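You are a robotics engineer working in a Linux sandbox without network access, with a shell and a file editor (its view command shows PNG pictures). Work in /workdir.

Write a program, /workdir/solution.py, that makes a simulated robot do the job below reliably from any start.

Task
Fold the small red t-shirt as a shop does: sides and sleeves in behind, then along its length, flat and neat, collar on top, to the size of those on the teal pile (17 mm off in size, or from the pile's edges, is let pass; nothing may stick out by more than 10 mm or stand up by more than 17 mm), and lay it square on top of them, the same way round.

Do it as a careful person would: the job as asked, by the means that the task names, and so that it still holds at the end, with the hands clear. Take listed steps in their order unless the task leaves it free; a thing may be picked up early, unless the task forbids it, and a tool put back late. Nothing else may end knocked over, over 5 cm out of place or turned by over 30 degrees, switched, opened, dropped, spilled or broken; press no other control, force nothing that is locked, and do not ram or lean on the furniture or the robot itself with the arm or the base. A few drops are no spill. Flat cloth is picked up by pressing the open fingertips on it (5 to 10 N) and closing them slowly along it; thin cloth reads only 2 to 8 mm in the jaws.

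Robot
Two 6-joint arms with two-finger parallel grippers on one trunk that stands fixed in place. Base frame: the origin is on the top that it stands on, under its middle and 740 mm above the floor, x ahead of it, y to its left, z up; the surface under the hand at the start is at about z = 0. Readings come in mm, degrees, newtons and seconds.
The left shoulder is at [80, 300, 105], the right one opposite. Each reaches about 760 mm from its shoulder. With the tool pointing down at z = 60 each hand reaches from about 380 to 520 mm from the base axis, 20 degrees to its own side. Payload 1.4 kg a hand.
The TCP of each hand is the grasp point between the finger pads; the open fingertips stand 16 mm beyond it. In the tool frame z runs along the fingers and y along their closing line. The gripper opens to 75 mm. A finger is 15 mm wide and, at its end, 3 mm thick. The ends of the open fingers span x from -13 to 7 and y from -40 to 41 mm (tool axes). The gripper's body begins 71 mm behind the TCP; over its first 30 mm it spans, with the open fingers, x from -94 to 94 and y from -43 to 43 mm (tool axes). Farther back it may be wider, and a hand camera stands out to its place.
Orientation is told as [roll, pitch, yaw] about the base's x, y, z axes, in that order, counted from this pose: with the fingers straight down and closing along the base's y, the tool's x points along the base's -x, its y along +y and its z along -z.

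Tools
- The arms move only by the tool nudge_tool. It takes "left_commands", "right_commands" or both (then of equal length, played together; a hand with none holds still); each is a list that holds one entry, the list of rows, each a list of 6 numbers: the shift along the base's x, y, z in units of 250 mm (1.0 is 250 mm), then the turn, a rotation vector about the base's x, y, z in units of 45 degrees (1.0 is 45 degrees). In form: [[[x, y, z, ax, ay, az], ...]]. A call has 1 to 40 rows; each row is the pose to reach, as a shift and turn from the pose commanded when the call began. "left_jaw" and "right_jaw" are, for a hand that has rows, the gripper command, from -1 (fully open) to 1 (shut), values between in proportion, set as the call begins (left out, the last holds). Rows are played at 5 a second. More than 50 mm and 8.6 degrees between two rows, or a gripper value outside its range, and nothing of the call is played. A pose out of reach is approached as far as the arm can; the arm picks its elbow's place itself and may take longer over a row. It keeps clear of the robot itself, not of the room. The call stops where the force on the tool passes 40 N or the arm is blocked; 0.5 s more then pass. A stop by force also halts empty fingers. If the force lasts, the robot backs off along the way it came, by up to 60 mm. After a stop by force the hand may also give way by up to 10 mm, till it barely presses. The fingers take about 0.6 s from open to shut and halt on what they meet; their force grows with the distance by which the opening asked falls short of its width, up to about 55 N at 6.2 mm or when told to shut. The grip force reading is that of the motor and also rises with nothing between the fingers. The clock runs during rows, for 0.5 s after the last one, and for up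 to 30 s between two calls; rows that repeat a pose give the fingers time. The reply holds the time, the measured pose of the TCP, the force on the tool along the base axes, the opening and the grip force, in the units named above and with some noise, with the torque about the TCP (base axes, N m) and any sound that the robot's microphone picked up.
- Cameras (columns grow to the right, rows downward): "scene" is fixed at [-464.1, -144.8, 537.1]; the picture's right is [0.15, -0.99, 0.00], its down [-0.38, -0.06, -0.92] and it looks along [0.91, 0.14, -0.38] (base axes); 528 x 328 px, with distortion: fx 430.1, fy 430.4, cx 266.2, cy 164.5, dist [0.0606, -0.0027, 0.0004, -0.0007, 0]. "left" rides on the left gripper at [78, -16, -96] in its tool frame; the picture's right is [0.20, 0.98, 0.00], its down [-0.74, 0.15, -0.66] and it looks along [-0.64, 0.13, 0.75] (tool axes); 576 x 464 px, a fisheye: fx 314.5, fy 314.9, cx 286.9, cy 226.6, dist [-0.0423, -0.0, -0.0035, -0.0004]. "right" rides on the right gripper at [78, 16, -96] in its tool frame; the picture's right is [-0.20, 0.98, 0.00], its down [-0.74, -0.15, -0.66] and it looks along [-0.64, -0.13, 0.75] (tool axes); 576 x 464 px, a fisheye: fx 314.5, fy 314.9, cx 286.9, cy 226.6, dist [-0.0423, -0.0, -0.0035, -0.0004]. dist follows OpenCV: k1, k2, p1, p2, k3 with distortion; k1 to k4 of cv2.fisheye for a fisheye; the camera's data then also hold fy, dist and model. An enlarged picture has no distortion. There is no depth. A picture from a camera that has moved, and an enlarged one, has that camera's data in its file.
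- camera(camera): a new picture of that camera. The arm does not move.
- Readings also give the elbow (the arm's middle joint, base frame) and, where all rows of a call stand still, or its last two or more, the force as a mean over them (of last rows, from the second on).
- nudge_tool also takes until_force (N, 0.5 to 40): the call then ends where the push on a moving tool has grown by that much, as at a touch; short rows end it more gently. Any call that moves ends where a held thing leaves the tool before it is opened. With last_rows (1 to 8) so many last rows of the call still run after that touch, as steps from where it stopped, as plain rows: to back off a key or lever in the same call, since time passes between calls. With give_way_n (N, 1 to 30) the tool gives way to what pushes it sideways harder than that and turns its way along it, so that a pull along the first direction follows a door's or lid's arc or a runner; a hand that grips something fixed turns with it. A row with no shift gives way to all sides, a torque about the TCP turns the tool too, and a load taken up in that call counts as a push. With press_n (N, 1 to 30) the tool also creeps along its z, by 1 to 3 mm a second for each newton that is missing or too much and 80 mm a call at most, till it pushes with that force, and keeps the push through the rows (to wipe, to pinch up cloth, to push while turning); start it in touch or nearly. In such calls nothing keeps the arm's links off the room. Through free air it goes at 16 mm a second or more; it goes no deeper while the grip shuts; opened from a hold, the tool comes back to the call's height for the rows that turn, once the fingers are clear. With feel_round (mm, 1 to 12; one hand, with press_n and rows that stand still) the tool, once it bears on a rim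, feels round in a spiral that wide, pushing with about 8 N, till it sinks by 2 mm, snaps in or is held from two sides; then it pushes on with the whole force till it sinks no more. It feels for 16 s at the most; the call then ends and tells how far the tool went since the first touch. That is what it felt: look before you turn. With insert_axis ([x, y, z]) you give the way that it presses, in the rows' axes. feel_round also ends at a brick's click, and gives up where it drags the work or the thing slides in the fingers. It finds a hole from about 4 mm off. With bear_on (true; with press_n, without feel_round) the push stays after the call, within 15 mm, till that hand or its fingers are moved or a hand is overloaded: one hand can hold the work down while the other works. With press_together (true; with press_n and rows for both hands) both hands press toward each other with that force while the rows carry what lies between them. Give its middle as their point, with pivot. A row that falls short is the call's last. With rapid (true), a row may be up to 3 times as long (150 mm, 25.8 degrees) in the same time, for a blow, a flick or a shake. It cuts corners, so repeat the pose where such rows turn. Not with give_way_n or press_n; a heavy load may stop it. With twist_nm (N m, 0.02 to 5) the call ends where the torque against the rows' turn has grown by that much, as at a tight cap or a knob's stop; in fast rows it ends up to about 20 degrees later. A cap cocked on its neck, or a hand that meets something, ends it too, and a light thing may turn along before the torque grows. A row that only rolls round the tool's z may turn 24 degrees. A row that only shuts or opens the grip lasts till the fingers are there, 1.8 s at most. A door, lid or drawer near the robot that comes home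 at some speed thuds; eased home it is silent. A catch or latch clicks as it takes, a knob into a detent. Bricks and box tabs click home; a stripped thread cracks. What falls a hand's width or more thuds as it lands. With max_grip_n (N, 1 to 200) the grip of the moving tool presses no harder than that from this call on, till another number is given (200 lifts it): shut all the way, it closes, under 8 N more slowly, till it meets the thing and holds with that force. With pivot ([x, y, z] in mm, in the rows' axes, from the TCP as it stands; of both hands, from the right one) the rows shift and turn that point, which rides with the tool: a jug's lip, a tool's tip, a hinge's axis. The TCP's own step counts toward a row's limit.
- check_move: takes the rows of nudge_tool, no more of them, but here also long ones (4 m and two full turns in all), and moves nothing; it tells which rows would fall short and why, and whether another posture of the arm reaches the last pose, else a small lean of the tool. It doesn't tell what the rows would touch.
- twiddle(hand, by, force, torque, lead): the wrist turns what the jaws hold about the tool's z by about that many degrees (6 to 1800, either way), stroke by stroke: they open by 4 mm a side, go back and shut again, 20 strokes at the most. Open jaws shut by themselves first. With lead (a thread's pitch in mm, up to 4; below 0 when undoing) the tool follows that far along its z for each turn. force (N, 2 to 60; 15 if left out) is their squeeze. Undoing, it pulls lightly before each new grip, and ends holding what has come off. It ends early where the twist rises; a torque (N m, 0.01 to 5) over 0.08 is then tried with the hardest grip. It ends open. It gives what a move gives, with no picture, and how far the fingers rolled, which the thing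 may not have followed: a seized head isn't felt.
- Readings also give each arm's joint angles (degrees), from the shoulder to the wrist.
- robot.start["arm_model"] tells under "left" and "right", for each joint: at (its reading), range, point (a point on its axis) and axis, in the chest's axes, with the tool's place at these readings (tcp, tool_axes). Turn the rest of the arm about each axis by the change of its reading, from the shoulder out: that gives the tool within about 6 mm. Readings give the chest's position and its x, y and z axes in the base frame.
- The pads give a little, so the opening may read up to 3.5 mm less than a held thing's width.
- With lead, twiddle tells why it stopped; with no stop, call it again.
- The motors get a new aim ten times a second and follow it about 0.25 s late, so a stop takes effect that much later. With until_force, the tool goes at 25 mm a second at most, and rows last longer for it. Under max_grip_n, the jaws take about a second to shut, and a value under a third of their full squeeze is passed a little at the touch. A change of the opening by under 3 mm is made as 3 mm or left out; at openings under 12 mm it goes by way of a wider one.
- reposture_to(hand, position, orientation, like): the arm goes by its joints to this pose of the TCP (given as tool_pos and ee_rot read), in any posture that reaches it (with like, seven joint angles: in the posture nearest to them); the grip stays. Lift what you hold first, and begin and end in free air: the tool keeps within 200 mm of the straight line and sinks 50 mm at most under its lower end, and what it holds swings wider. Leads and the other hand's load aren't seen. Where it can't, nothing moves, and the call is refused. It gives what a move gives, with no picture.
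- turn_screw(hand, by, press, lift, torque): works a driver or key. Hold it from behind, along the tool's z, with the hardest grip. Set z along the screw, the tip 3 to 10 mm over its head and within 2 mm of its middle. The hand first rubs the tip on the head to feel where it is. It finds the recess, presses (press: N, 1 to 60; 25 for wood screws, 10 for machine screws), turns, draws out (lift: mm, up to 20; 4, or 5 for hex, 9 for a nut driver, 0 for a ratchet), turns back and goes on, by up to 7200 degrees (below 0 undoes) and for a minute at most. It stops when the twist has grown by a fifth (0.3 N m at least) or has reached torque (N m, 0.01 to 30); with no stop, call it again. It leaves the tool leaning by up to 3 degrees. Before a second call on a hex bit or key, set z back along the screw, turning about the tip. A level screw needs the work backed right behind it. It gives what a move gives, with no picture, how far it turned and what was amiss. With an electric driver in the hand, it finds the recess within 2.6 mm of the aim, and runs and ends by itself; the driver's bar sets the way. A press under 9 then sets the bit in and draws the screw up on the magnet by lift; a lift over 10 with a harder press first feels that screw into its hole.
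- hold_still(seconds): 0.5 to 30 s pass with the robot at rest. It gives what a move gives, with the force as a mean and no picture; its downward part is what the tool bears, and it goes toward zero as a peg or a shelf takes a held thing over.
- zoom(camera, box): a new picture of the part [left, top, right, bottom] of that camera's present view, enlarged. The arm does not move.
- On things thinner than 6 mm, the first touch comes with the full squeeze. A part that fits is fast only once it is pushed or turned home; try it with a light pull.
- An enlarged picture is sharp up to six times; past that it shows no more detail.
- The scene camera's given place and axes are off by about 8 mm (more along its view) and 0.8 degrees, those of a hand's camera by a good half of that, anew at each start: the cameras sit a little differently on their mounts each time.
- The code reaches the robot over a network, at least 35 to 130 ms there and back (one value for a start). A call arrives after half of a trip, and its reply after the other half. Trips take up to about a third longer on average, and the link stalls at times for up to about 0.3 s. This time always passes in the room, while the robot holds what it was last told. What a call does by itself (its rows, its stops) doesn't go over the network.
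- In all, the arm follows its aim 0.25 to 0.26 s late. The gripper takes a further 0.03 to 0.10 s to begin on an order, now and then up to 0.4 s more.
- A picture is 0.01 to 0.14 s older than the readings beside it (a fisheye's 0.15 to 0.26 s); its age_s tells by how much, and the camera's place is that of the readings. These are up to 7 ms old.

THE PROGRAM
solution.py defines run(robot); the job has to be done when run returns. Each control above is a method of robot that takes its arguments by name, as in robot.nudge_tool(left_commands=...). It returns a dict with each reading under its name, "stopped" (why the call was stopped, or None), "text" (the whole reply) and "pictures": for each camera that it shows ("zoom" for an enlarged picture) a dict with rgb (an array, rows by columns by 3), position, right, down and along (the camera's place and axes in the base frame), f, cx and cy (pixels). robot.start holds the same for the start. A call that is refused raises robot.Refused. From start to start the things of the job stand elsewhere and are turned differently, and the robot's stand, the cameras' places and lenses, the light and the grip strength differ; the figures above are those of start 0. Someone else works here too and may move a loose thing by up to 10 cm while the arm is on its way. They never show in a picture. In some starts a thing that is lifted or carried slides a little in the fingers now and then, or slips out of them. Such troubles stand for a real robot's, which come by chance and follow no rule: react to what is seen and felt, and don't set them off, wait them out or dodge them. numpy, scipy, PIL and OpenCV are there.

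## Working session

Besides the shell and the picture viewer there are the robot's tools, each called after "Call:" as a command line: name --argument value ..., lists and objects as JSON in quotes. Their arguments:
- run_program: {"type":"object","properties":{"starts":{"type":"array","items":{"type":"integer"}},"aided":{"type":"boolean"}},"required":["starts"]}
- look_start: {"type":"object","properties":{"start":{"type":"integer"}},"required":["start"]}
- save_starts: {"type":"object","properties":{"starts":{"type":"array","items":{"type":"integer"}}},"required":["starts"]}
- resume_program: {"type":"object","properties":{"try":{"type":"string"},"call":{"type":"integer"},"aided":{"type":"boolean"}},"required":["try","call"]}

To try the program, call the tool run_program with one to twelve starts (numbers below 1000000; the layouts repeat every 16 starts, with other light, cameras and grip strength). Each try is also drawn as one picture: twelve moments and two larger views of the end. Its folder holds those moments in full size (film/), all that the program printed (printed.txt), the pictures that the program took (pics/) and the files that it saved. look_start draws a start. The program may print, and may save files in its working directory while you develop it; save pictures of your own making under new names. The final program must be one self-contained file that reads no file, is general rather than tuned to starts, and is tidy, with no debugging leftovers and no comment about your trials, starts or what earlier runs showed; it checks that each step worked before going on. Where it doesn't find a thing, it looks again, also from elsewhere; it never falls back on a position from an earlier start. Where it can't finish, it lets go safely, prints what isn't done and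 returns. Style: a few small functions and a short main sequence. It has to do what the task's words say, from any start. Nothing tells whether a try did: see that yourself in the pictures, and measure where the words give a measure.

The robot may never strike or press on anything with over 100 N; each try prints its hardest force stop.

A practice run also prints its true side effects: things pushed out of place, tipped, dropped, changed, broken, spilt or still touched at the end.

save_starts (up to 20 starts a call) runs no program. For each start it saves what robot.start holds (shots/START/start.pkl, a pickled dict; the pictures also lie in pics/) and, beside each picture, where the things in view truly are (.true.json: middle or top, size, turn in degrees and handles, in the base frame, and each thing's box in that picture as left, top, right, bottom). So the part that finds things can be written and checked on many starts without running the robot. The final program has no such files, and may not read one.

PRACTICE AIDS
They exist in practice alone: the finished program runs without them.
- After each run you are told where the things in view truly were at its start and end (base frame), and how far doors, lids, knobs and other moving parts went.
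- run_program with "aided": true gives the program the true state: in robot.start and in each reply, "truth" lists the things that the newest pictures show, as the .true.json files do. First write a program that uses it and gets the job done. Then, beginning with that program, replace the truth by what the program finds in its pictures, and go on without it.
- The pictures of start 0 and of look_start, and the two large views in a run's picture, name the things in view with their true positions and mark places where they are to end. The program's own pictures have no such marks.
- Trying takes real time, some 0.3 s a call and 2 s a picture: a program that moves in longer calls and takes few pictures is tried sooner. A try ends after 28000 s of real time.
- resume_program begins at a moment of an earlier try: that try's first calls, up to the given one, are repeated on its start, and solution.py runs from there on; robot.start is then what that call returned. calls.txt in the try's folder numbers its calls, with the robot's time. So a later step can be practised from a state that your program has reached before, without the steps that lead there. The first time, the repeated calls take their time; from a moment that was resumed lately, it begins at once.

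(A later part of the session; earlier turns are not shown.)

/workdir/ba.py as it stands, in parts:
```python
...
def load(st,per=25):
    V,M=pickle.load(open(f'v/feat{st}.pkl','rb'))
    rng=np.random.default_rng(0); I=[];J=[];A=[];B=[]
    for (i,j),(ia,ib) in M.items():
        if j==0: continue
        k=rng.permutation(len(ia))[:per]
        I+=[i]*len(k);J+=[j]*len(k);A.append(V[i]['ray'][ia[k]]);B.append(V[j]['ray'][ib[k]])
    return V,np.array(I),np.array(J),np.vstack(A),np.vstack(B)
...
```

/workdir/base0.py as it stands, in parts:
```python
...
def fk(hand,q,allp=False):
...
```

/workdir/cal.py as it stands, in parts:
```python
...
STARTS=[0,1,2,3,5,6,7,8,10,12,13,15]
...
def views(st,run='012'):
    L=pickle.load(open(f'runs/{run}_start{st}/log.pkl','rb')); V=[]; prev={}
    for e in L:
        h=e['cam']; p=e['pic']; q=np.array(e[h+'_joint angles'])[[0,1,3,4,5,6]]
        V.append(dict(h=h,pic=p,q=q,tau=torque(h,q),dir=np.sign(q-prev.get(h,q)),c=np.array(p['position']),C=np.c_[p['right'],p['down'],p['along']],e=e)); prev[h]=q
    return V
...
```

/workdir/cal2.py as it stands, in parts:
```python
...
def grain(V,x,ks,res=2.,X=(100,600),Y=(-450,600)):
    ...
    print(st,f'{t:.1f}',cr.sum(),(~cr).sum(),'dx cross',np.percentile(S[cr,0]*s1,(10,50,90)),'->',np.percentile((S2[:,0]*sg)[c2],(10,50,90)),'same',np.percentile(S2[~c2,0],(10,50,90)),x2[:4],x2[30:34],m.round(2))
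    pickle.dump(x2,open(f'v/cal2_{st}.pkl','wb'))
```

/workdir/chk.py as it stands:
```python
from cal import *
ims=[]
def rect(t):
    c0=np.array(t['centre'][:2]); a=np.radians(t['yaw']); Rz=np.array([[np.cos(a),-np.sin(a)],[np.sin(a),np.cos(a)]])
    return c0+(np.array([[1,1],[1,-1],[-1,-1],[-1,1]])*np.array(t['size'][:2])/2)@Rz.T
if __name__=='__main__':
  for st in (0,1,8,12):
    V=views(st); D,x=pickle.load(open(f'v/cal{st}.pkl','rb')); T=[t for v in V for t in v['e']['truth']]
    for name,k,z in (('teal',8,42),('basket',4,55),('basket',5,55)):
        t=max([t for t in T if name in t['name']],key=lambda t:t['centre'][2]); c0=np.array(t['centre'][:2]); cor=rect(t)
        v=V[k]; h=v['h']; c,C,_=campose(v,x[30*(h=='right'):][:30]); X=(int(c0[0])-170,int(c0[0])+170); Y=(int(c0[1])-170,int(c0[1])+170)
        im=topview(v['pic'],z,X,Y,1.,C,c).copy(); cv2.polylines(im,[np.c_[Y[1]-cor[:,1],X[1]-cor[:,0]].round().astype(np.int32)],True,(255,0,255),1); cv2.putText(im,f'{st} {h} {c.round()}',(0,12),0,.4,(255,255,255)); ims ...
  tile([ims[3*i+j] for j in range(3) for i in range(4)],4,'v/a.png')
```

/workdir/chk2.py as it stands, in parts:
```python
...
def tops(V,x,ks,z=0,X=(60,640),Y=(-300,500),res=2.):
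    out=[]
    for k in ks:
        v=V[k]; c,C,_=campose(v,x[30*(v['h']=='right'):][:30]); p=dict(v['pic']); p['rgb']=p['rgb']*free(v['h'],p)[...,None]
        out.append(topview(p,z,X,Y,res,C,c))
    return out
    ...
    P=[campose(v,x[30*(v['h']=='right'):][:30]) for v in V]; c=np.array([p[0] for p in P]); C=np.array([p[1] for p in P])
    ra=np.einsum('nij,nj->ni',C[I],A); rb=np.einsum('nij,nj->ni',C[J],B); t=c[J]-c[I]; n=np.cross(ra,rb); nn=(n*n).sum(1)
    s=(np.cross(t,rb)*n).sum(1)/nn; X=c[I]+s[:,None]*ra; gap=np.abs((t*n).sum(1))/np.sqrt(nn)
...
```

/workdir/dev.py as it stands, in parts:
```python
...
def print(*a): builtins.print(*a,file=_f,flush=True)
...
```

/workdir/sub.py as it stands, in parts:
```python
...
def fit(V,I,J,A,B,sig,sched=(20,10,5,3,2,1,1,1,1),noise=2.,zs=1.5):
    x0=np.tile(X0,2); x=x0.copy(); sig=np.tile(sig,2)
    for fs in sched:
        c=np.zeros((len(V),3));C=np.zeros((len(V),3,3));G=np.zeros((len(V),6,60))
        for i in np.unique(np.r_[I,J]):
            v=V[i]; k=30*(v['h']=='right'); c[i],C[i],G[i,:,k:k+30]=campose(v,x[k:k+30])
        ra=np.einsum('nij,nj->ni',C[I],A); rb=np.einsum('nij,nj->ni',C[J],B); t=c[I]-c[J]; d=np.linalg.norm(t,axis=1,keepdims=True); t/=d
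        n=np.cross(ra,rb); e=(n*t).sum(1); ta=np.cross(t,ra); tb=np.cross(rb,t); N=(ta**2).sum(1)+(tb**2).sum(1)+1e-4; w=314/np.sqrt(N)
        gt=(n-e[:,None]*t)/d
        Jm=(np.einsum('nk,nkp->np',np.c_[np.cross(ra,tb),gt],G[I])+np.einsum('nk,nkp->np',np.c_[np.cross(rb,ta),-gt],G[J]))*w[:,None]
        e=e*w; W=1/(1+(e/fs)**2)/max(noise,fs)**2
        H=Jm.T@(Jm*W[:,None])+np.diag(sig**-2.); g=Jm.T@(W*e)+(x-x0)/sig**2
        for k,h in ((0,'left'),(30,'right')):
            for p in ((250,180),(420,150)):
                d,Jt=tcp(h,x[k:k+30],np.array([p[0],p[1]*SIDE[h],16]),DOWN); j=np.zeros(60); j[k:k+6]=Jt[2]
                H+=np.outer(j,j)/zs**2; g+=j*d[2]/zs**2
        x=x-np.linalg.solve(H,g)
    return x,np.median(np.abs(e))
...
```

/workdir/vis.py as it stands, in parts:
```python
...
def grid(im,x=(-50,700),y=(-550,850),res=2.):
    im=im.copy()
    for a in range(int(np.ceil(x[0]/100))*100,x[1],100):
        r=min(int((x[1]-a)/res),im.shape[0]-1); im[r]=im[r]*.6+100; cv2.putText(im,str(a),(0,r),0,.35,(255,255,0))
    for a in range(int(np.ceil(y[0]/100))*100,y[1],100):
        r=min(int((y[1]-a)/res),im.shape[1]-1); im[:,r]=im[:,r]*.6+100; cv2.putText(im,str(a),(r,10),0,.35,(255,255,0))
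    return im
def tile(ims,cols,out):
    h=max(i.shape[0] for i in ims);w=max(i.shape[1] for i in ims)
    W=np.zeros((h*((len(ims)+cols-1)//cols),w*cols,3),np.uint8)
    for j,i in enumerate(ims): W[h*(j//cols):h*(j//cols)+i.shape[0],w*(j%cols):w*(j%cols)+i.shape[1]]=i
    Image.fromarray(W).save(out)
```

View /workdir/v/a.png

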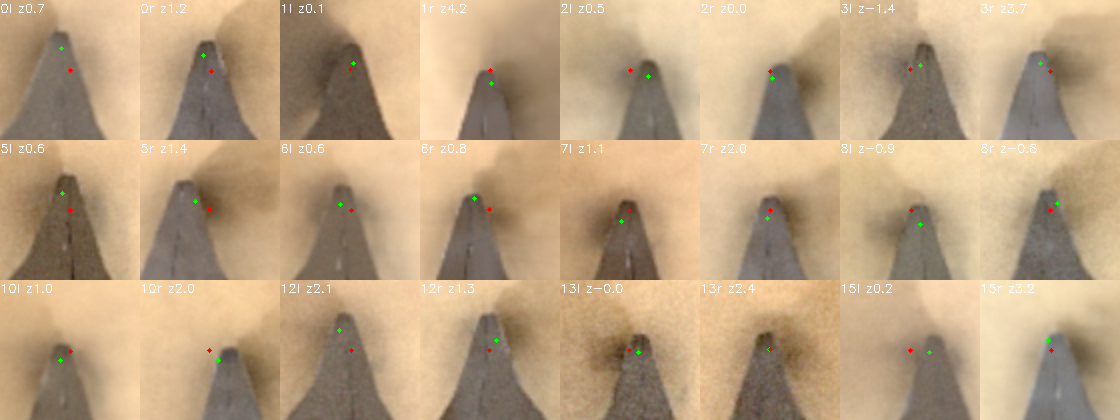

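```bash
cd /workdir
cat > chk4.py <<'EOF'
from cal import *
from chk2 import tops
ims=[]
for st in STARTS:
    V=views(st); x=pickle.load(open(f'v/cal2_{st}.pkl','rb'))
    X=(-100,720);Y=(-700,900)
    T=np.array(tops(V,x,(4,5,6,7,8,9,20,21),0,X,Y,3.6)); ok=T.min(-1)>0
    gx,gy=np.meshgrid(np.arange(X[1],X[0],-3.6),np.arange(Y[1],Y[0],-3.6),indexing='ij')
    d=np.array([np.hypot(gx-V[k]['c'][0],gy-V[k]['c'][1]) for k in (4,5,6,7,8,9,20,21)]); k=np.where(ok,d,1e4).argmin(0)
    im=np.take_along_axis(T,k[None,...,None],0)[0]; im=grid(im,X,Y,3.6); cv2.putText(im,str(st),(20,30),0,.7,(255,255,255),2); ims.append(im)
tile(ims,3,'v/a.png')
EOF
python3 chk4.py
```

```text
(no output)
```

View /workdir/v/a.png

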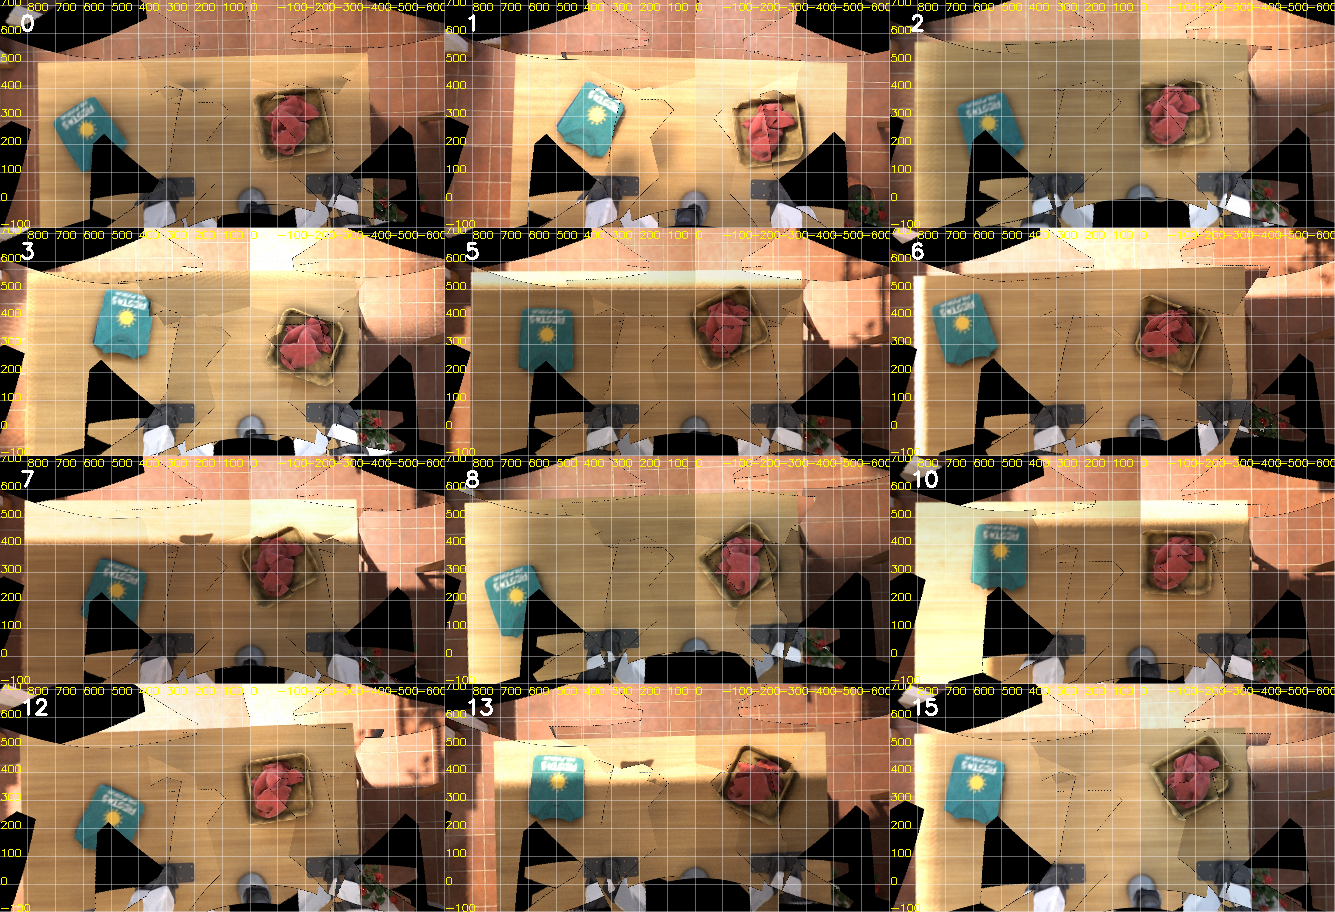

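```bash
cd /workdir && cat > chk5.py <<'EOF'
from cal import *
from chk2 import tops
ims=[]
for st in (1,3,7,13):
    V=views(st); x=pickle.load(open(f'v/cal2_{st}.pkl','rb'))
    ims+=tops(V,x,(5,7,9,21,3),55,(120,540),(-420,80),1.8)
tile(ims,5,'v/a.png')
EOF
python3 chk5.py
```

```text
(no output)
```

View /workdir/v/a.png

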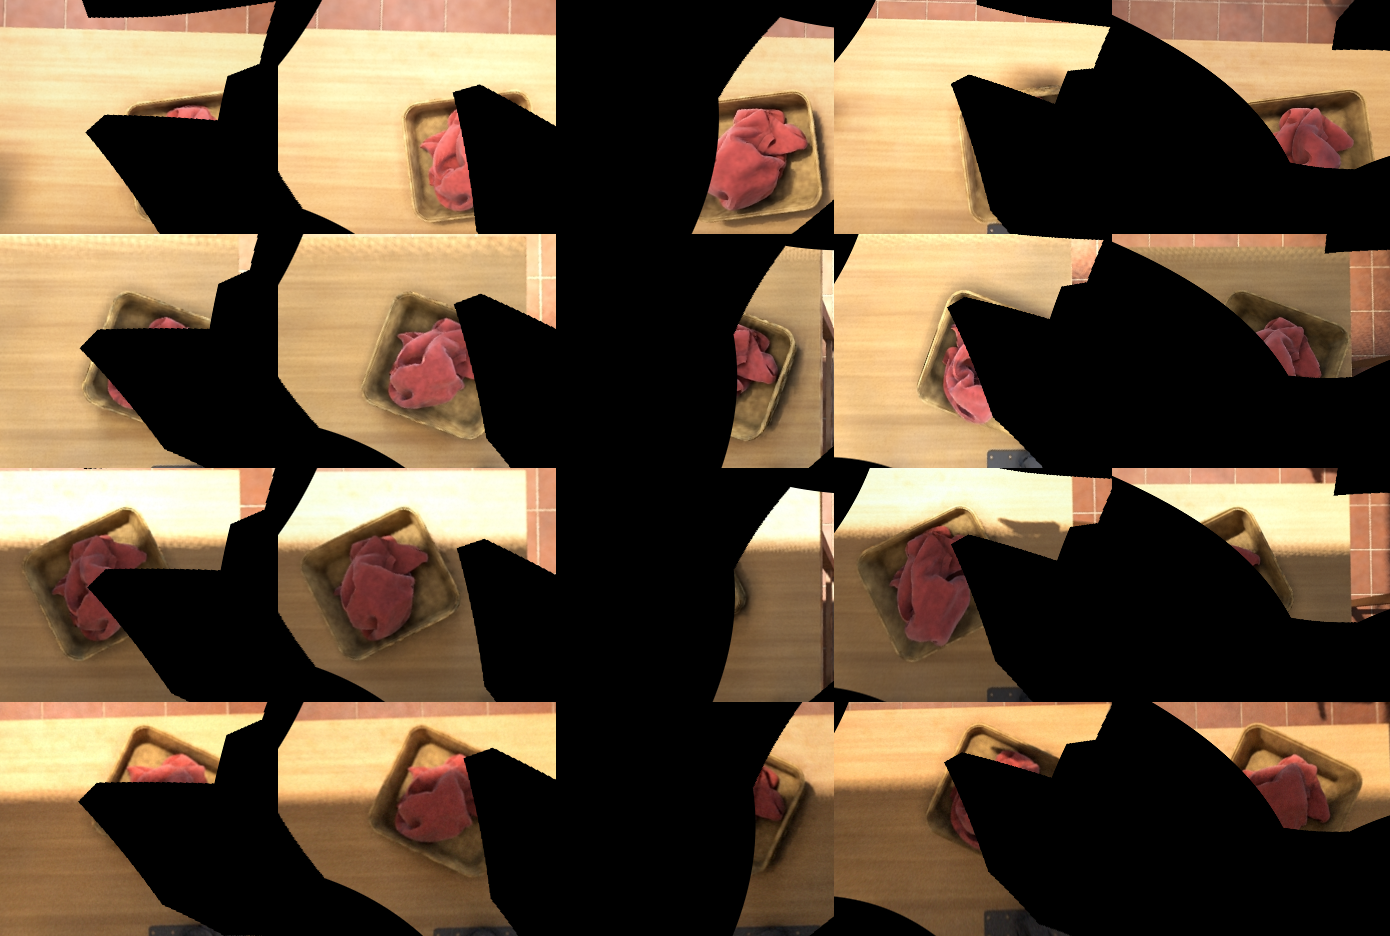

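```bash
cd /workdir && cat > chk6.py <<'EOF'
from cal import *
from chk2 import tops
np.set_printoptions(precision=2,suppress=True,linewidth=190)
for st in STARTS:
    V=views(st); x=pickle.load(open(f'v/cal2_{st}.pkl','rb')); T=[t for v in V for t in v['e']['truth']]
    b=[t for t in T if 'red' in t['name']][0]['centre']; p=[t for t in T if 'teal' in t['name']][0]['centre']
    def stat(ks,z,X,Y):
        a=np.vstack([cv2.GaussianBlur(t,(0,0),.7)[cv2.erode((t.min(-1)>0).astype(np.uint8),np.ones((7,7)))>0] for t in tops(V,x,ks,z,X,Y,2.)]).astype(float)
        if len(a)<10: return '-'
        hue=np.degrees(np.arctan2(1.732*(a[:,1]-a[:,2]),2*a[:,0]-a[:,1]-a[:,2])); s=(a.max(1)-a.min(1))/a.max(1)
        return f"h{np.percentile(hue,(2,50,98)).round()} s{np.percentile(s,(2,50))}"
    print(st,'R shirt',stat((5,7),70,(b[0]-35,b[0]+35),(b[1]-35,b[1]+35)),'wood',stat((5,7,21),0,(130,490),(50,230)),'floor',stat((5,7,21),0,(600,800),(-300,200)))
    print('   L shirt',stat((4,20),70,(b[0]-35,b[0]+35),(b[1]-35,b[1]+35)),'wood',stat((4,6,20),0,(130,490),(50,230)),'floor',stat((4,6,20),0,(600,800),(-300,200)))
EOF
python3 chk6.py
```

```text
0 R shirt h[-1.  1.  3.] s[0.46 0.58] wood h[29. 32. 36.] s[0.46 0.5 ] floor h[17. 19. 23.] s[0.39 0.49]
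   L shirt h[-4.  1.  4.] s[0.47 0.59] wood h[30. 32. 34.] s[0.45 0.48] floor h[15. 18. 23.] s[0.39 0.5 ]
1 R shirt h[2. 3. 5.] s[0.44 0.58] wood h[30. 35. 46.] s[0.29 0.42] floor h[14. 16. 22.] s[0.3  0.37]
   L shirt - wood h[30. 37. 53.] s[0.31 0.44] floor h[13. 17. 22.] s[0.37 0.46]
2 R shirt h[-2.  1.  5.] s[0.44 0.55] wood h[34. 36. 37.] s[0.42 0.45] floor h[22. 29. 44.] s[0.23 0.37]
   L shirt h[-8.  1.  4.] s[0.45 0.56] wood h[34. 37. 39.] s[0.4  0.43] floor h[17. 23. 30.] s[0.35 0.48]
3 R shirt h[-4.  1.  4.] s[0.4  0.56] wood h[33. 35. 37.] s[0.4  0.44] floor h[ 0. 54. 62.] s[0.   0.16]
   L shirt h[-5.  1.  4.] s[0.42 0.54] wood h[33. 35. 37.] s[0.42 0.45] floor h[15. 32. 52.] s[0.17 0.36]
5 R shirt h[2. 3. 6.] s[0.51 0.62] wood h[28. 30. 31.] s[0.53 0.55] floor h[20. 24. 32.] s[0.31 0.42]
   L shirt h[-2.  4.  8.] s[0.53 0.68] wood h[29. 31. 32.] s[0.52 0.54] floor h[15. 22. 28.] s[0.35 0.5 ]
6 R shirt h[1. 3. 6.] s[0.51 0.64] wood h[28. 30. 32.] s[0.51 0.54] floor h[20. 33. 50.] s[0.16 0.32]
   L shirt h[-3.  1.  4.] s[0.48 0.6 ] wood h[30. 32. 33.] s[0.48 0.52] floor h[15. 39. 59.] s[0.11 0.28]
7 R shirt h[-1.  1.  5.] s[0.45 0.58] wood h[29. 31. 62.] s[0.06 0.5 ] floor h[18. 20. 29.] s[0.27 0.37]
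   L shirt h[0. 4. 8.] s[0.54 0.68] wood h[26. 29. 60.] s[0.14 0.55] floor h[15. 19. 27.] s[0.36 0.5 ]
8 R shirt h[-2.  1.  5.] s[0.45 0.55] wood h[34. 36. 38.] s[0.44 0.47] floor h[18. 21. 33.] s[0.27 0.41]
   L shirt h[-4.  3.  7.] s[0.47 0.62] wood h[34. 37. 38.] s[0.44 0.47] floor h[18. 21. 28.] s[0.36 0.51]
10 R shirt h[0. 2. 5.] s[0.46 0.61] wood h[30. 32. 33.] s[0.47 0.53] floor h[18. 21. 29.] s[0.3  0.42]
   L shirt h[-2.  2.  5.] s[0.51 0.63] wood h[29. 31. 33.] s[0.49 0.53] floor h[16. 20. 25.] s[0.41 0.55]
12 R shirt h[0. 3. 5.] s[0.47 0.6 ] wood h[31. 33. 34.] s[0.48 0.52] floor h[29. 56. 64.] s[0.02 0.17]
   L shirt h[-3.  3.  6.] s[0.48 0.62] wood h[30. 32. 33.] s[0.48 0.51] floor h[15. 33. 44.] s[0.15 0.27]
13 R shirt h[1. 4. 7.] s[0.52 0.64] wood h[27. 30. 54.] s[0.33 0.54] floor h[18. 20. 24.] s[0.43 0.49]
   L shirt - wood h[28. 31. 61.] s[0.21 0.51] floor h[15. 20. 29.] s[0.37 0.51]
15 R shirt h[-7. -2.  4.] s[0.38 0.49] wood h[36. 38. 40.] s[0.36 0.4 ] floor h[22. 35. 57.] s[0.11 0.26]
   L shirt h[-5.  2.  6.] s[0.45 0.59] wood h[32. 34. 35.] s[0.41 0.44] floor h[15. 31. 51.] s[0.17 0.37]
```

```bash
cd /workdir && mkdir -p src && cat > src/a_arm.py <<'EOF'
"""Take the red t-shirt from the basket, spread it, fold it and lay it on the teal pile.

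Lengths are in mm and angles in degrees. A pose is a (point, axes) pair in the base frame.
"""
import cv2
import numpy as np
from scipy.spatial.transform import Rotation

HANDS = ("left", "right")
SIDE = {"left": 1.0, "right": -1.0}
X, Y, Z = np.eye(3)


class Failed(Exception):
    """A step did not work out."""


def turn(axis, angle):
    x, y, z = axis
    cross = np.array([[0, -z, y], [z, 0, -x], [-y, x, 0]])
    a = np.radians(angle)
    return np.eye(3) + np.sin(a) * cross + (1 - np.cos(a)) * cross @ cross


def unit(v):
    return v / np.linalg.norm(v, axis=-1, keepdims=True)


def heading(v):
    return np.degrees(np.arctan2(v[1], v[0]))


def along(angle):
    return turn(Z, angle)[:2, 0]


def at(xy, z):
    return np.array([xy[0], xy[1], z], float)


# ---------------------------------------------------------------- the arms

DOWN = np.diag([-1.0, 1.0, -1.0])
FLANGE = turn(Y, 90)
TOOL = np.array([44, 0, 166.3])
LIMITS = np.array([[-148, 173], [-88, 118], [2, 175], [-88, 88], [2, 178], [-118, 118]])
GIVE = np.array([0, 0.04, 0.02, 0.2, 0.5, 0])    # degrees per N m of gravity load
PLAY = np.array([0, 0.37, 0, 0.08, 0.05, 0])     # backlash that this load takes up
TOUCH = 16                                       # the TCP's height with the fingertips on the table


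def base(hand):
    return np.array([60, 300 * SIDE[hand], 105])


def chain(hand, q):
    """The joints' axes, a point on each, and the tool's pose at these joint angles."""
    s = SIDE[hand]
    links = [(-s * Z, q[0], [20, 0, 0]), (Y, q[1], [0, 0, 264]), (Y, q[2] - 90, [245, 0, 60]),
             (Y, q[3], [74, 0, 0]), (s * Z, q[4] - 90, [0, 0, 0]), (-s * X, q[5], FLANGE @ TOOL)]
    p, R, axes, points = base(hand), np.eye(3), [], []
    for axis, angle, link in links:
        axes.append(R @ axis)
        points.append(p)
        R = R @ turn(axis, angle)
        p = p + R @ link
    return np.array(axes), np.array(points), p, R @ FLANGE


def inverse(hand, p, R):
    """Joint angles of a pose, limits aside; None where the arm is too short."""
    wrist = p - R @ TOOL - base(hand)
    M = turn(Z, -heading(wrist)) @ R @ FLANGE.T
    pitch, yaw = np.arctan2(-M[2, 0], M[0, 0]), np.arcsin(np.clip(M[1, 0], -1, 1))
    roll = np.arctan2(-M[1, 2], M[1, 1])
    out, up = np.hypot(*wrist[:2]) - 20 - 74 * np.cos(pitch), wrist[2] + 74 * np.sin(pitch)
    span, fore = np.hypot(out, up), np.hypot(245, 60)
    if not 60 < span < 264 + fore - 8:
        return None
    shoulder = np.arctan2(out, up) - np.arccos((264 ** 2 + span ** 2 - fore ** 2) / (528 * span))
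    elbow = np.pi - np.arccos((264 ** 2 + fore ** 2 - span ** 2) / (528 * fore)) + np.arctan2(60, 245)
    s = SIDE[hand]
    q = np.degrees([0, shoulder, elbow, pitch - shoulder - elbow, s * yaw, -s * roll])
    return q + [-s * heading(wrist), 0, 0, 90, 90, 0]


def sag(hand, q):
    """How far gravity bends each joint beyond its reading."""
    axes, points, _, R = chain(hand, q)
    centres = np.vstack([(points[1:4] + points[2:5]) / 2, points[4] + R @ [0, 0, 20], points[4] + R @ [30, 0, 80]])
    weights = np.outer([11.8, 9.8, 4.4, 3.9, 6.9], -Z / 1000)
    load = np.array([0] + [np.cross(centres[j:] - points[j + 1], weights[j:]).sum(0) @ axes[j + 1] for j in range(5)])
    return GIVE * load + PLAY * np.tanh(load / 0.05)
EOF
cat > src/b_see.py <<'EOF'


# ---------------------------------------------------------------- pictures

GRIPPER = np.array([(-97, -87), (-267, 73), (-227, 173), (-187, 240), (183, 240), (218, 153), (208, 78), (91, -55),
                    (63, -32), (43, 123), (-17, 123), (-37, 153), (-107, 148), (-82, 23), (-67, -72)]) / 314.5


class Photo:
    """A hand camera's picture; place() sets where the camera truly was."""

    def __init__(self, hand, q, picture):
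        self.hand, self.q, self.sag, self.rgb = hand, q, sag(hand, q), picture["rgb"]
        self.focal = np.array([picture["f"], picture["fy"]])
        self.centre = np.array([picture["cx"], picture["cy"]])
        self.lens = np.r_[picture["dist"][::-1], 1]
        p, R = chain(hand, q)[2:]
        self.mount = R.T @ (picture["position"] - p), R.T @ np.c_[picture["right"], picture["down"], picture["along"]]
        self.clear = np.zeros(self.rgb.shape[:2], np.uint8)
        cv2.circle(self.clear, self.centre.astype(int), int(0.98 * self.focal[0]), 1, -1)
        cv2.fillPoly(self.clear, [(GRIPPER * [SIDE[hand], 1] * self.focal + self.centre).astype(np.int32)], 0)

    def place(self, error):
        """error: six joint offsets, then the mount's shift and turn. Also sets how the camera moves with these."""
        axes, points, p, R = chain(self.hand, self.q + self.sag + error[:6])
        self.eye = p + R @ (self.mount[0] + error[6:9])
        self.axes = R @ self.mount[1] @ Rotation.from_rotvec(error[9:], degrees=True).as_matrix()
        self.slope = np.block([[np.radians(axes.T), 0 * R, np.radians(self.axes)],
                               [np.radians(np.cross(axes, self.eye - points).T), R, 0 * R]])
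        return self

    def rays(self, pixels):
        xy = (pixels - self.centre) / self.focal
        angle = bent = np.linalg.norm(xy, axis=1) + 1e-9
        for _ in range(6):
            angle = bent / np.polyval(self.lens, angle ** 2)
        return np.c_[xy * (np.sin(angle) / bent)[:, None], np.cos(angle)]

    def sample(self, points):
        """The colours at a grid of points, and which of them are in clear view."""
        local = (points - self.eye) @ self.axes
        off = np.hypot(local[..., 0], local[..., 1]) + 1e-9
        angle = np.minimum(np.arctan2(off, local[..., 2]), 1.3)
        scale = angle * np.polyval(self.lens, angle ** 2) / off
        pixels = (local[..., :2] * scale[..., None] * self.focal + self.centre).astype(np.float32)
        return (cv2.remap(self.rgb, pixels, None, cv2.INTER_LINEAR).astype(np.float32),
                cv2.remap(self.clear, pixels, None, cv2.INTER_NEAREST) > 0)


def grid(centre, size, z, step=2.0):
    """Points on a level plane; rows run along x and columns along y."""
    x, y = (np.arange(c - s / 2, c + s / 2, step) for c, s in zip(centre, size))
    return np.stack(np.meshgrid(x, y, [z], indexing="ij"), -1)[:, :, 0]


def tint(rgb):
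    """Hue in degrees from red, and saturation."""
    r, g, b = np.moveaxis(cv2.GaussianBlur(rgb, (0, 0), 0.6), -1, 0)
    top = np.maximum(np.maximum(r, g), b)
    return np.degrees(np.arctan2(1.732 * (g - b), 2 * r - g - b)), 1 - np.minimum(np.minimum(r, g), b) / (top + 1e-3)


def is_red(rgb):
    hue, saturation = tint(rgb)
    return (hue > -25) & (hue < np.where(rgb[..., 0] > 245, 20, 12)) & (saturation > 0.28)


def is_teal(rgb):
    hue, saturation = tint(rgb)
    return (np.abs(hue) > 120) & (saturation > 0.2) & (rgb[..., 1] > 0.8 * rgb[..., 2])


def vote(photos, points, test):
    """Where the pictures that see a point clearly agree that it passes the test, and where any of them sees it."""
    yes, seen = np.zeros(points.shape[:2]), np.zeros(points.shape[:2])
    for photo in photos:
        rgb, clear = photo.sample(points)
        weight = clear * (unit(photo.eye - points)[..., 2] ** 6)
        yes += weight * test(rgb)
        seen += weight
    return yes > 0.5 * seen, seen > 0.02


def patch(mask):
    """The largest patch of a mask with its holes filled."""
    mask = cv2.morphologyEx(mask.astype(np.uint8), cv2.MORPH_OPEN, np.ones((2, 2)))
    outlines = cv2.findContours(cv2.morphologyEx(mask, cv2.MORPH_CLOSE, np.ones((3, 3))), cv2.RETR_EXTERNAL, cv2.CHAIN_APPROX_NONE)[0]
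    filled = np.zeros_like(mask)
    if outlines:
        cv2.drawContours(filled, [max(outlines, key=cv2.contourArea)], -1, 1, -1)
    return filled > 0


# ---------------------------------------------------------------- calibration

ERROR_SPREAD = np.tile([1.2, 0.6, 0.8, 2.5, 1.7, 2.2, 3.5, 3.5, 3.5, 0.3, 0.3, 0.3], 2)


def match_features(photos):
    """Rows of (photo, other photo, ray, other ray) for points that both show."""
    sift, found, rows = cv2.SIFT_create(1000, contrastThreshold=0.012), [], []
    for photo in photos:
        points, marks = sift.detectAndCompute(cv2.cvtColor(photo.rgb, cv2.COLOR_RGB2GRAY), photo.clear)
        if len(points) > 20:
            found.append((photos.index(photo), photo.rays(cv2.KeyPoint_convert(points)), np.sqrt(marks / marks.sum(1, keepdims=True))))
    for n, (i, rays, marks) in enumerate(found):
        for j, other_rays, other_marks in found[:n]:
            likeness, each = marks @ other_marks.T, np.arange(len(rays))
            best = likeness.argmax(1)
            good, score = likeness.argmax(0)[best] == each, likeness[each, best]
            likeness[each, best] = 0
            skew = np.cross(rays @ photos[i].axes.T, other_rays[best] @ photos[j].axes.T) @ unit(photos[i].eye - photos[j].eye)
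            good &= (1 - score < 0.6 * (1 - likeness.max(1))) & (np.abs(skew) < 0.17)
            if good.sum() >= 8:
                rows += [np.r_[i, j, a, b] for a, b in zip(rays[good], other_rays[best[good]])]
    return rows


def match_grain(photos):
    """The same for patches of the table's grain that both arms see."""
    points, views, rows = grid((350, 50), (500, 700), 0), [], []
    for i, photo in enumerate(photos):
        rgb, clear = photo.sample(points)
        grain = cv2.GaussianBlur(np.log(rgb[..., 1] + rgb[..., 2] + 10), (0, 0), 1.5, sigmaY=0.6)
        grain -= cv2.GaussianBlur(grain, (0, 0), 4)
        clear &= (np.abs(grain) < 0.06) & (unit(photo.eye - points)[..., 2] > 0.7)
        views.append((i, photo, grain * clear, cv2.blur(clear.astype(np.float32), (40, 40)) > 0.98))
    for i, left, grain, clear in (v for v in views if v[1].hand == "left"):
        for j, right, other, other_clear in (v for v in views if v[1].hand == "right"):
            for r, c in 34 + 20 * np.argwhere((clear & other_clear)[34:-34:20, 34:-34:20]):
                fit = cv2.matchTemplate(other[r - 34:r + 34, c - 20:c + 20], grain[r - 20:r + 20, c - 20:c + 20], cv2.TM_CCOEFF_NORMED)[:, 0]
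                k = fit.argmax()
                if fit[k] > 0.6 and 0 < k < 28:
                    shift = 2 * (k - 14) + (fit[k - 1] - fit[k + 1]) / (fit[k - 1] - 2 * fit[k] + fit[k + 1])
                    rows.append(np.r_[i, j, unit(points[r, c] - left.eye) @ left.axes, unit(points[r, c] + shift * X - right.eye) @ right.axes])
    return rows


def fit_errors(photos, rows):
    """Joint offsets and camera mounts that make matched rays meet and keep the fingertips' height as it is read."""
    rows, errors = np.array(rows), np.zeros(24)
    i, j = rows[:, :2].T.astype(int)
    part = {"left": slice(0, 12), "right": slice(12, 24)}
    for tolerance in (20, 10, 5, 3, 2, 2, 2, 2, 1, 1):
        slopes = np.zeros((len(photos), 6, 24))
        for photo, slope in zip(photos, slopes):
            slope[:, part[photo.hand]] = photo.place(errors[part[photo.hand]]).slope
        eyes, axes = np.array([p.eye for p in photos]), np.array([p.axes for p in photos])
        a, b = np.einsum("nij,nj->ni", axes[i], rows[:, 2:5]), np.einsum("nij,nj->ni", axes[j], rows[:, 5:])
        apart = np.linalg.norm(eyes[i] - eyes[j], axis=1, keepdims=True)
        line, normal = (eyes[i] - eyes[j]) / apart, np.cross(a, b)
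        skew, by_a, by_b = (normal * line).sum(1), np.cross(b, line), np.cross(line, a)
        by_eye = (normal - skew[:, None] * line) / apart
        to_pixels = 314 / np.sqrt((by_a ** 2 + by_b ** 2).sum(1) + 1e-4)
        J = to_pixels[:, None] * (np.einsum("nk,nkp->np", np.c_[np.cross(a, by_a), by_eye], slopes[i])
                                  + np.einsum("nk,nkp->np", np.c_[np.cross(b, by_b), -by_eye], slopes[j]))
        miss = skew * to_pixels
        weight = 1 / (1 + (miss / tolerance) ** 2) / max(2, tolerance) ** 2
        H, g = J.T @ (J * weight[:, None]) + np.diag(ERROR_SPREAD ** -2), J.T @ (weight * miss) + errors / ERROR_SPREAD ** 2
        for hand in HANDS:
            for x, y, sunk in ((250, 170, 0), (420, 150, -2)):
                q = inverse(hand, np.array([x, y * SIDE[hand], 0]), DOWN)
                joint_axes, points, p, _ = chain(hand, q + sag(hand, q) + errors[part[hand]][:6])
                row = np.zeros(24)
                row[part[hand]][:6] = np.radians(np.cross(joint_axes, p - points)[:, 2])
                H, g = H + np.outer(row, row) / 2, g + row * (p[2] - sunk) / 2
        errors = errors - np.linalg.solve(H, g)
    for photo in photos:
        photo.place(errors[part[photo.hand]])
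    return {hand: errors[part[hand]] for hand in HANDS}, np.median(np.abs(miss))
EOF
cat > t2.py <<'EOF'
import pickle,time,sys
exec(open('src/a_arm.py').read()+open('src/b_see.py').read())
import base0
np.set_printoptions(precision=1,suppress=True,linewidth=190)
rng=np.random.default_rng(0)
for h in HANDS:
    q=np.array([10,20,80,40,70,50.]); p,R=chain(h,q)[2:]; print(np.abs(p-base0.fk(h,q)[0]).max(),np.abs(R-base0.fk(h,q)[1]).max(),inverse(h,p,R))
d=[]
for s in range(16):
    r=pickle.load(open(f'shots/{s}/start.pkl','rb')); d.append(max(np.abs(chain(h,np.array(r[h+'_joint angles'])[[0,1,3,4,5,6]])[2]-r[h+'_tool_pos']).max() for h in HANDS))
print(np.array(d))
for st in [0,1,2,3,5,6,7,8,10,12,13,15]:
    L=pickle.load(open(f'runs/012_start{st}/log.pkl','rb'))[:22]; t=time.time()
    P=[Photo(e['cam'],np.array(e[e['cam']+'_joint angles'])[[0,1,3,4,5,6]],e['pic']).place(np.zeros(12)) for e in L]
    rows=match_features(P); fit_errors(P,rows); g=match_grain(P); E,m=fit_errors(P,rows+3*g); x=pickle.load(open(f'v/cal2_{st}.pkl','rb'))
    print(st,len(rows),len(g),round(m,2),round(time.time()-t,1),(E['left']-x[:12])[:9],(E['right']-x[30:42])[:9])
    pickle.dump(E,open(f'v/E{st}.pkl','wb'))
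EOF
python3 t2.py
```

```text
8.526512829121202e-14 1.1102230246251565e-16 [10. 20. 80. 40. 70. 50.]
8.526512829121202e-14 1.1102230246251565e-16 [10. 20. 80. 40. 70. 50.]
[0.4 0.3 0.4 0.4 0.4 0.3 0.4 0.5 0.3 0.3 0.1 0.4 0.4 0.4 0.3 0.6]
0 2919 140 0.56 5.0 [-0.   0.5 -0.7  0.5  0.1  0.1 -0.3 -0.6 -1.4] [-0.3  0.4 -0.4  0.2 -0.1  0.   1.  -0.  -1.7]
1 2228 248 0.43 5.2 [-0.3  0.6 -0.8  0.4 -0.   0.   0.2 -0.1 -0.6] [-0.1  0.4 -0.4  0.1  0.   0.1  0.2  1.4 -1.9]
2 4965 141 0.53 5.1 [-0.3  0.2 -0.2  0.2  0.1  0.  -0.3 -0.1 -0.6] [-0.1  0.1  0.   0.   0.1  0.1 -1.7  1.  -1.6]
3 2915 239 0.51 5.4 [-0.   0.9 -1.3  0.6 -0.1  0.   0.7 -0.5 -0.7] [-0.3  0.4 -0.4  0.2 -0.   0.   2.1  0.7 -2.1]
5 4468 66 0.58 5.2 [-0.2  0.4 -0.5  0.2  0.  -0.   0.2  0.1 -0.1] [-0.2  0.3 -0.4  0.2  0.1  0.1  0.3  0.5 -0.5]
6 3938 86 0.58 4.5 [-0.2  0.3 -0.2  0.1  0.  -0.   0.   0.3 -0.7] [-0.1  0.2 -0.2  0.1  0.1  0.1  1.5  0.9  0.4]
7 4432 45 0.66 4.6 [-0.2  0.2 -0.1  0.1  0.   0.  -0.7 -0.3 -0.9] [-0.1  0.1  0.1 -0.1  0.1  0.1 -2.1  0.8 -1.7]
8 3116 246 0.53 4.5 [-0.2  0.5 -0.6  0.3 -0.  -0.   0.9  0.2 -2. ] [-0.1  0.3 -0.4  0.3  0.1  0.1  0.4  1.  -2.2]
10 4515 71 0.57 4.6 [-0.4  0.1  0.   0.1  0.1  0.  -0.4 -0.1 -0.7] [-0.   0.3 -0.1 -0.   0.1  0.1 -3.3  0.6 -2.3]
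12 3665 66 0.6 4.8 [-0.2  0.2  0.1 -0.1 -0.  -0.  -0.7  0.  -0.5] [-0.2  0.1 -0.  -0.   0.1  0.  -2.1 -0.2 -1.3]
13 4702 133 0.61 4.9 [-0.3  0.2 -0.1  0.1  0.1  0.  -0.6 -0.2 -0. ] [-0.2  0.2 -0.   0.1  0.1  0.1 -1.6  0.5 -1. ]
15 4076 183 0.51 4.6 [-0.2  0.4 -0.5  0.3  0.  -0.   0.4 -0.3 -0.7] [-0.1  0.5 -0.5  0.2  0.   0.1 -0.   0.6 -1.5]
```

```bash
cd /workdir && cat > src/c_find.py <<'EOF'


# ---------------------------------------------------------------- basket and pile

BASKET, RIM = np.array([235.0, 215.0]), 55
PILE_TOP = 42


def find_basket(photos, near):
    """Centre and heading of the rim: a light band round a darker inside."""
    points, total, count = grid(near, (560, 560), RIM), 0, 1e-6
    for photo in photos:
        rgb, clear = photo.sample(points)
        clear &= ~is_red(rgb) & (unit(photo.eye - points)[..., 2] > 0.7)
        light = np.log(rgb.sum(-1) + 30) * clear
        total += clear * np.clip(light - cv2.GaussianBlur(light, (0, 0), 4) / (cv2.GaussianBlur(clear * 1.0, (0, 0), 4) + 1e-6), -0.1, 0.1)
        count += clear
    relief, local, best = (total / count).astype(np.float32), grid((0, 0), (322, 322), 0)[..., :2] + 1, (0, None, None)
    for yaw in range(0, 180, 2):
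        inset = BASKET / 2 - np.abs(local @ turn(Z, yaw)[:2, :2])
        depth = np.where(inset.max(-1) > 25, inset.min(-1), -99)
        band = ((0 < depth) & (depth < 7)) - 7 / 12 * ((9 < depth) & (depth < 21))
        fit = cv2.matchTemplate(relief, band.astype(np.float32), cv2.TM_CCORR) / (band > 0).sum()
        r, c = np.unravel_index(fit.argmax(), fit.shape)
        if fit[r, c] > best[0]:
            best = fit[r, c], points[r + 80, c + 80, :2], yaw
    return best


def find_pile(photos, near):
    """Centre of the pile, the heading from its collar end to its folded end, and its length and width."""
    points = grid(near, (640, 640), PILE_TOP - 10)
    teal, seen = vote(photos, points, is_teal)
    top = patch(teal)
    if top.sum() * 4 < 20000:
        return None
    centre, size, yaw = cv2.minAreaRect(points[top][:, :2].astype(np.float32))
    white = vote(photos, points, lambda rgb: (tint(rgb)[1] < 0.3) & (rgb.min(-1) > 90))[0]
    text = points[white & (cv2.erode(top.astype(np.uint8), np.ones((9, 9))) > 0)][:, :2].mean(0) - centre
    yaw = max(yaw + np.arange(0, 360, 90), key=lambda a: along(a) @ text)
    return np.array(centre), (yaw + 180) % 360 - 180, np.sort(size)[::-1]
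EOF
cat > t3.py <<'EOF'
import pickle,time,sys
exec(''.join(open(f'src/{n}.py').read() for n in ('a_arm','b_see','c_find')))
np.set_printoptions(precision=1,suppress=True,linewidth=190)
for st in [0,1,2,3,5,6,7,8,10,12,13,15]:
    L=pickle.load(open(f'runs/012_start{st}/log.pkl','rb'))[:22]; t=time.time(); E=pickle.load(open(f'v/E{st}.pkl','rb')); T=[t for e in L for t in e['truth']]
    P=[Photo(e['cam'],np.array(e[e['cam']+'_joint angles'])[[0,1,3,4,5,6]],e['pic']).place(E[e['cam']]) for e in L]
    pts=grid((330,-180),(440,560),60); heap=pts[patch(vote(P,pts,is_red)[0])].mean(0)
    s,c,yaw=find_basket(P,heap[:2]); b=[t for t in T if 'basket' in t['name']][0]; p=[t for t in T if 'teal' in t['name'] and t['centre'][2]>25][0]
    rot=(E['right'][0]-E['left'][0])/2; Rz=turn(Z,-rot)[:2,:2]
    pc,py,ps=find_pile(P,(300,500))
    print(st,round(rot,1),'heap',Rz@heap[:2]-b['centre'][:2],'basket',round(s,3),Rz@c-b['centre'][:2],round(yaw-rot-b['yaw'],1),'pile',Rz@pc-p['centre'][:2],round(py-rot-p['yaw']+90,1),ps,round(time.time()-t,1))
EOF
python3 t3.py
```

```text
0 1.2 heap [-1.3  9.1] basket 0.087 [0.6 1.1] 0.8 pile [-2.1  4. ] 1.5 [208.6 180.8] 3.9
1 -1.9 heap [-10.8  12.6] basket 0.08 [-6.6  6.8] 0.9 pile [-9.9  8.6] 0.8 [220.8 189. ] 3.7
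2 0.9 heap [8.1 0.4] basket 0.079 [10.1 -3.6] 1.1 pile [12.8  1.9] -0.6 [218.6 184. ] 3.0
3 -0.2 heap [ 1.7 10. ] basket 0.076 [1.7 2. ] 0.2 pile [-4.   4.8] 1.6 [217.6 182.8] 3.7
5 0.5 heap [-7.7  5.2] basket 0.083 [-1.7 -0.8] -0.5 pile [2.4 2.8] 0.1 [216.8 184.4] 2.7
6 1.7 heap [2.7 2.4] basket 0.089 [ 2.5 -3.6] -0.7 pile [ 2.3 -1.5] 0.7 [218.1 180.4] 2.8
7 -0.1 heap [-8.9  4.8] basket 0.064 [-0.9 -3.2] -1.9 pile [3.7 6.2] 3.0 [207.1 183.8] 2.8
8 1.8 heap [9.  8.3] basket 0.081 [14.8  2.1] 1.2 pile [9.9 8.5] 1.1 [219.1 182.6] 2.8
10 0.5 heap [-10.5   1.1] basket 0.072 [ -4.6 -14.9] -88.5 pile [-12.2   0.6] 89.7 [215.7 182.7] 3.5
12 2.5 heap [-5.4 -1.6] basket 0.066 [-3.6 -7.6] 0.5 pile [1.  0.4] -3.5 [225.9 181. ] 3.4
13 1.7 heap [12.5 11.3] basket 0.081 [16.3  3.2] 1.3 pile [15.7  6.8] 90.8 [217.6 181.8] 2.5
15 1.6 heap [-18.4   0.8] basket 0.082 [-10.7  -9.4] 0.4 pile [-5.7 -4.1] 0.5 [220.9 180.6] 2.6<string>:302: RuntimeWarning: Mean of empty slice.
numpy/_core/_methods.py:136: RuntimeWarning: invalid value encountered in divide
  ret = um.true_divide(
```

```bash
cd /workdir && python3 - <<'EOF'
s=open('src/c_find.py').read()
a=s.index("    white = vote("); b=s.index("    yaw = max(yaw")
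s=s[:a]+"""    inside = (np.abs((points[..., :2] - centre) @ turn(Z, yaw)[:2, :2]) < np.array(size) / 2 - 22).all(-1)
    text = (points[inside & seen & ~teal][:, :2] - centre).sum(0)
"""+s[b:]
open('src/c_find.py','w').write(s)
EOF
python3 t3.py | cut -d' ' -f1,2,9- ; cat > t4.py <<'EOF'
import pickle,time,sys
exec(''.join(open(f'src/{n}.py').read() for n in ('a_arm','b_see','c_find')))
np.set_printoptions(precision=1,suppress=True,linewidth=190)
for st in [0,1,2,3,5,6,7,8,10,12,13,15]:
    L=pickle.load(open(f'runs/012_start{st}/log.pkl','rb')); E=pickle.load(open(f'v/E{st}.pkl','rb'))
    P=[Photo(e['cam'],np.array(e[e['cam']+'_joint angles'])[[0,1,3,4,5,6]],e['pic']).place(E[e['cam']]) for e in L]
    out=[]
    for k in (22,23,24):
        p=P[k]; c=p.eye[:2]+unit(p.axes[:2,2])*25; pts=grid(c,(130,130),0,1.)
        def g(ph):
            rgb,cl=ph.sample(pts); a=cv2.GaussianBlur(np.log(rgb[...,1]+rgb[...,2]+10),(0,0),3,sigmaY=1.2); a-=cv2.GaussianBlur(a,(0,0),8); cl=cv2.erode((cl&(np.abs(a)<.05)).astype(np.uint8),np.ones((5,5))); return a*cl,cl.mean()
        a,_=g(p); b,cov=max((g(P[i]) for i in (4,5,6,7,20,21)),key=lambda r:r[1])
        f=cv2.matchTemplate(b,a[25:-25],cv2.TM_CCOEFF_NORMED)[:,0]; out.append((f.argmax()-25,round(float(f.max()),2)))
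    print(st,[(int(a),b) for a,b in out])
EOF
python3 t4.py
```

```text
0 1.2 [0.6 1.1] 0.8 pile [-2.1  4. ] 1.5 [208.6 180.8] 2.4
1 -1.9 [-6.6  6.8] 0.9 pile [-9.9  8.6] 0.8 [220.8 189. ] 2.2
2 0.9 -3.6] 1.1 pile [12.8  1.9] -0.6 [218.6 184. ] 2.0
3 -0.2 0.076 [1.7 2. ] 0.2 pile [-4.   4.8] 1.6 [217.6 182.8] 2.3
5 0.5 [-1.7 -0.8] -0.5 pile [2.4 2.8] 0.1 [216.8 184.4] 2.1
6 1.7 2.5 -3.6] -0.7 pile [ 2.3 -1.5] 0.7 [218.1 180.4] 2.5
7 -0.1 [-0.9 -3.2] -1.9 pile [3.7 6.2] 3.0 [207.1 183.8] 2.5
8 1.8 [14.8  2.1] 1.2 pile [9.9 8.5] 1.1 [219.1 182.6] 2.2
10 0.5 0.072 [ -4.6 -14.9] -88.5 pile [-12.2   0.6] -0.3 [215.7 182.7] 2.0
12 2.5 -7.6] 0.5 pile [1.  0.4] -3.5 [225.9 181. ] 2.1
13 1.7  3.2] 1.3 pile [15.7  6.8] 0.8 [217.6 181.8] 2.0
15 1.6 0.082 [-10.7  -9.4] 0.4 pile [-5.7 -4.1] 0.5 [220.9 180.6] 2.0
0 [(-3, 0.62), (-1, 0.31), (-4, 0.5)]
1 [(-25, 0.09), (-1, 0.18), (-3, 0.29)]
2 [(-3, 0.5), (0, 0.33), (1, 0.33)]
3 [(-3, 0.39), (0, 0.38), (-4, 0.38)]
5 [(-2, 0.23), (0, 0.41), (-4, 0.28)]
6 [(-2, 0.52), (0, 0.38), (-6, 0.25)]
7 [(-3, 0.51), (-3, 0.17), (-2, 0.41)]
8 [(-1, 0.48), (1, 0.48), (-3, 0.41)]
10 [(-3, 0.57), (0, 0.46), (0, 0.38)]
12 [(-1, 0.51), (0, 0.48), (-7, 0.31)]
13 [(-1, 0.39), (-20, 0.17), (-4, 0.2)]
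15 [(-3, 0.55), (-1, 0.44), (-1, 0.35)]
```

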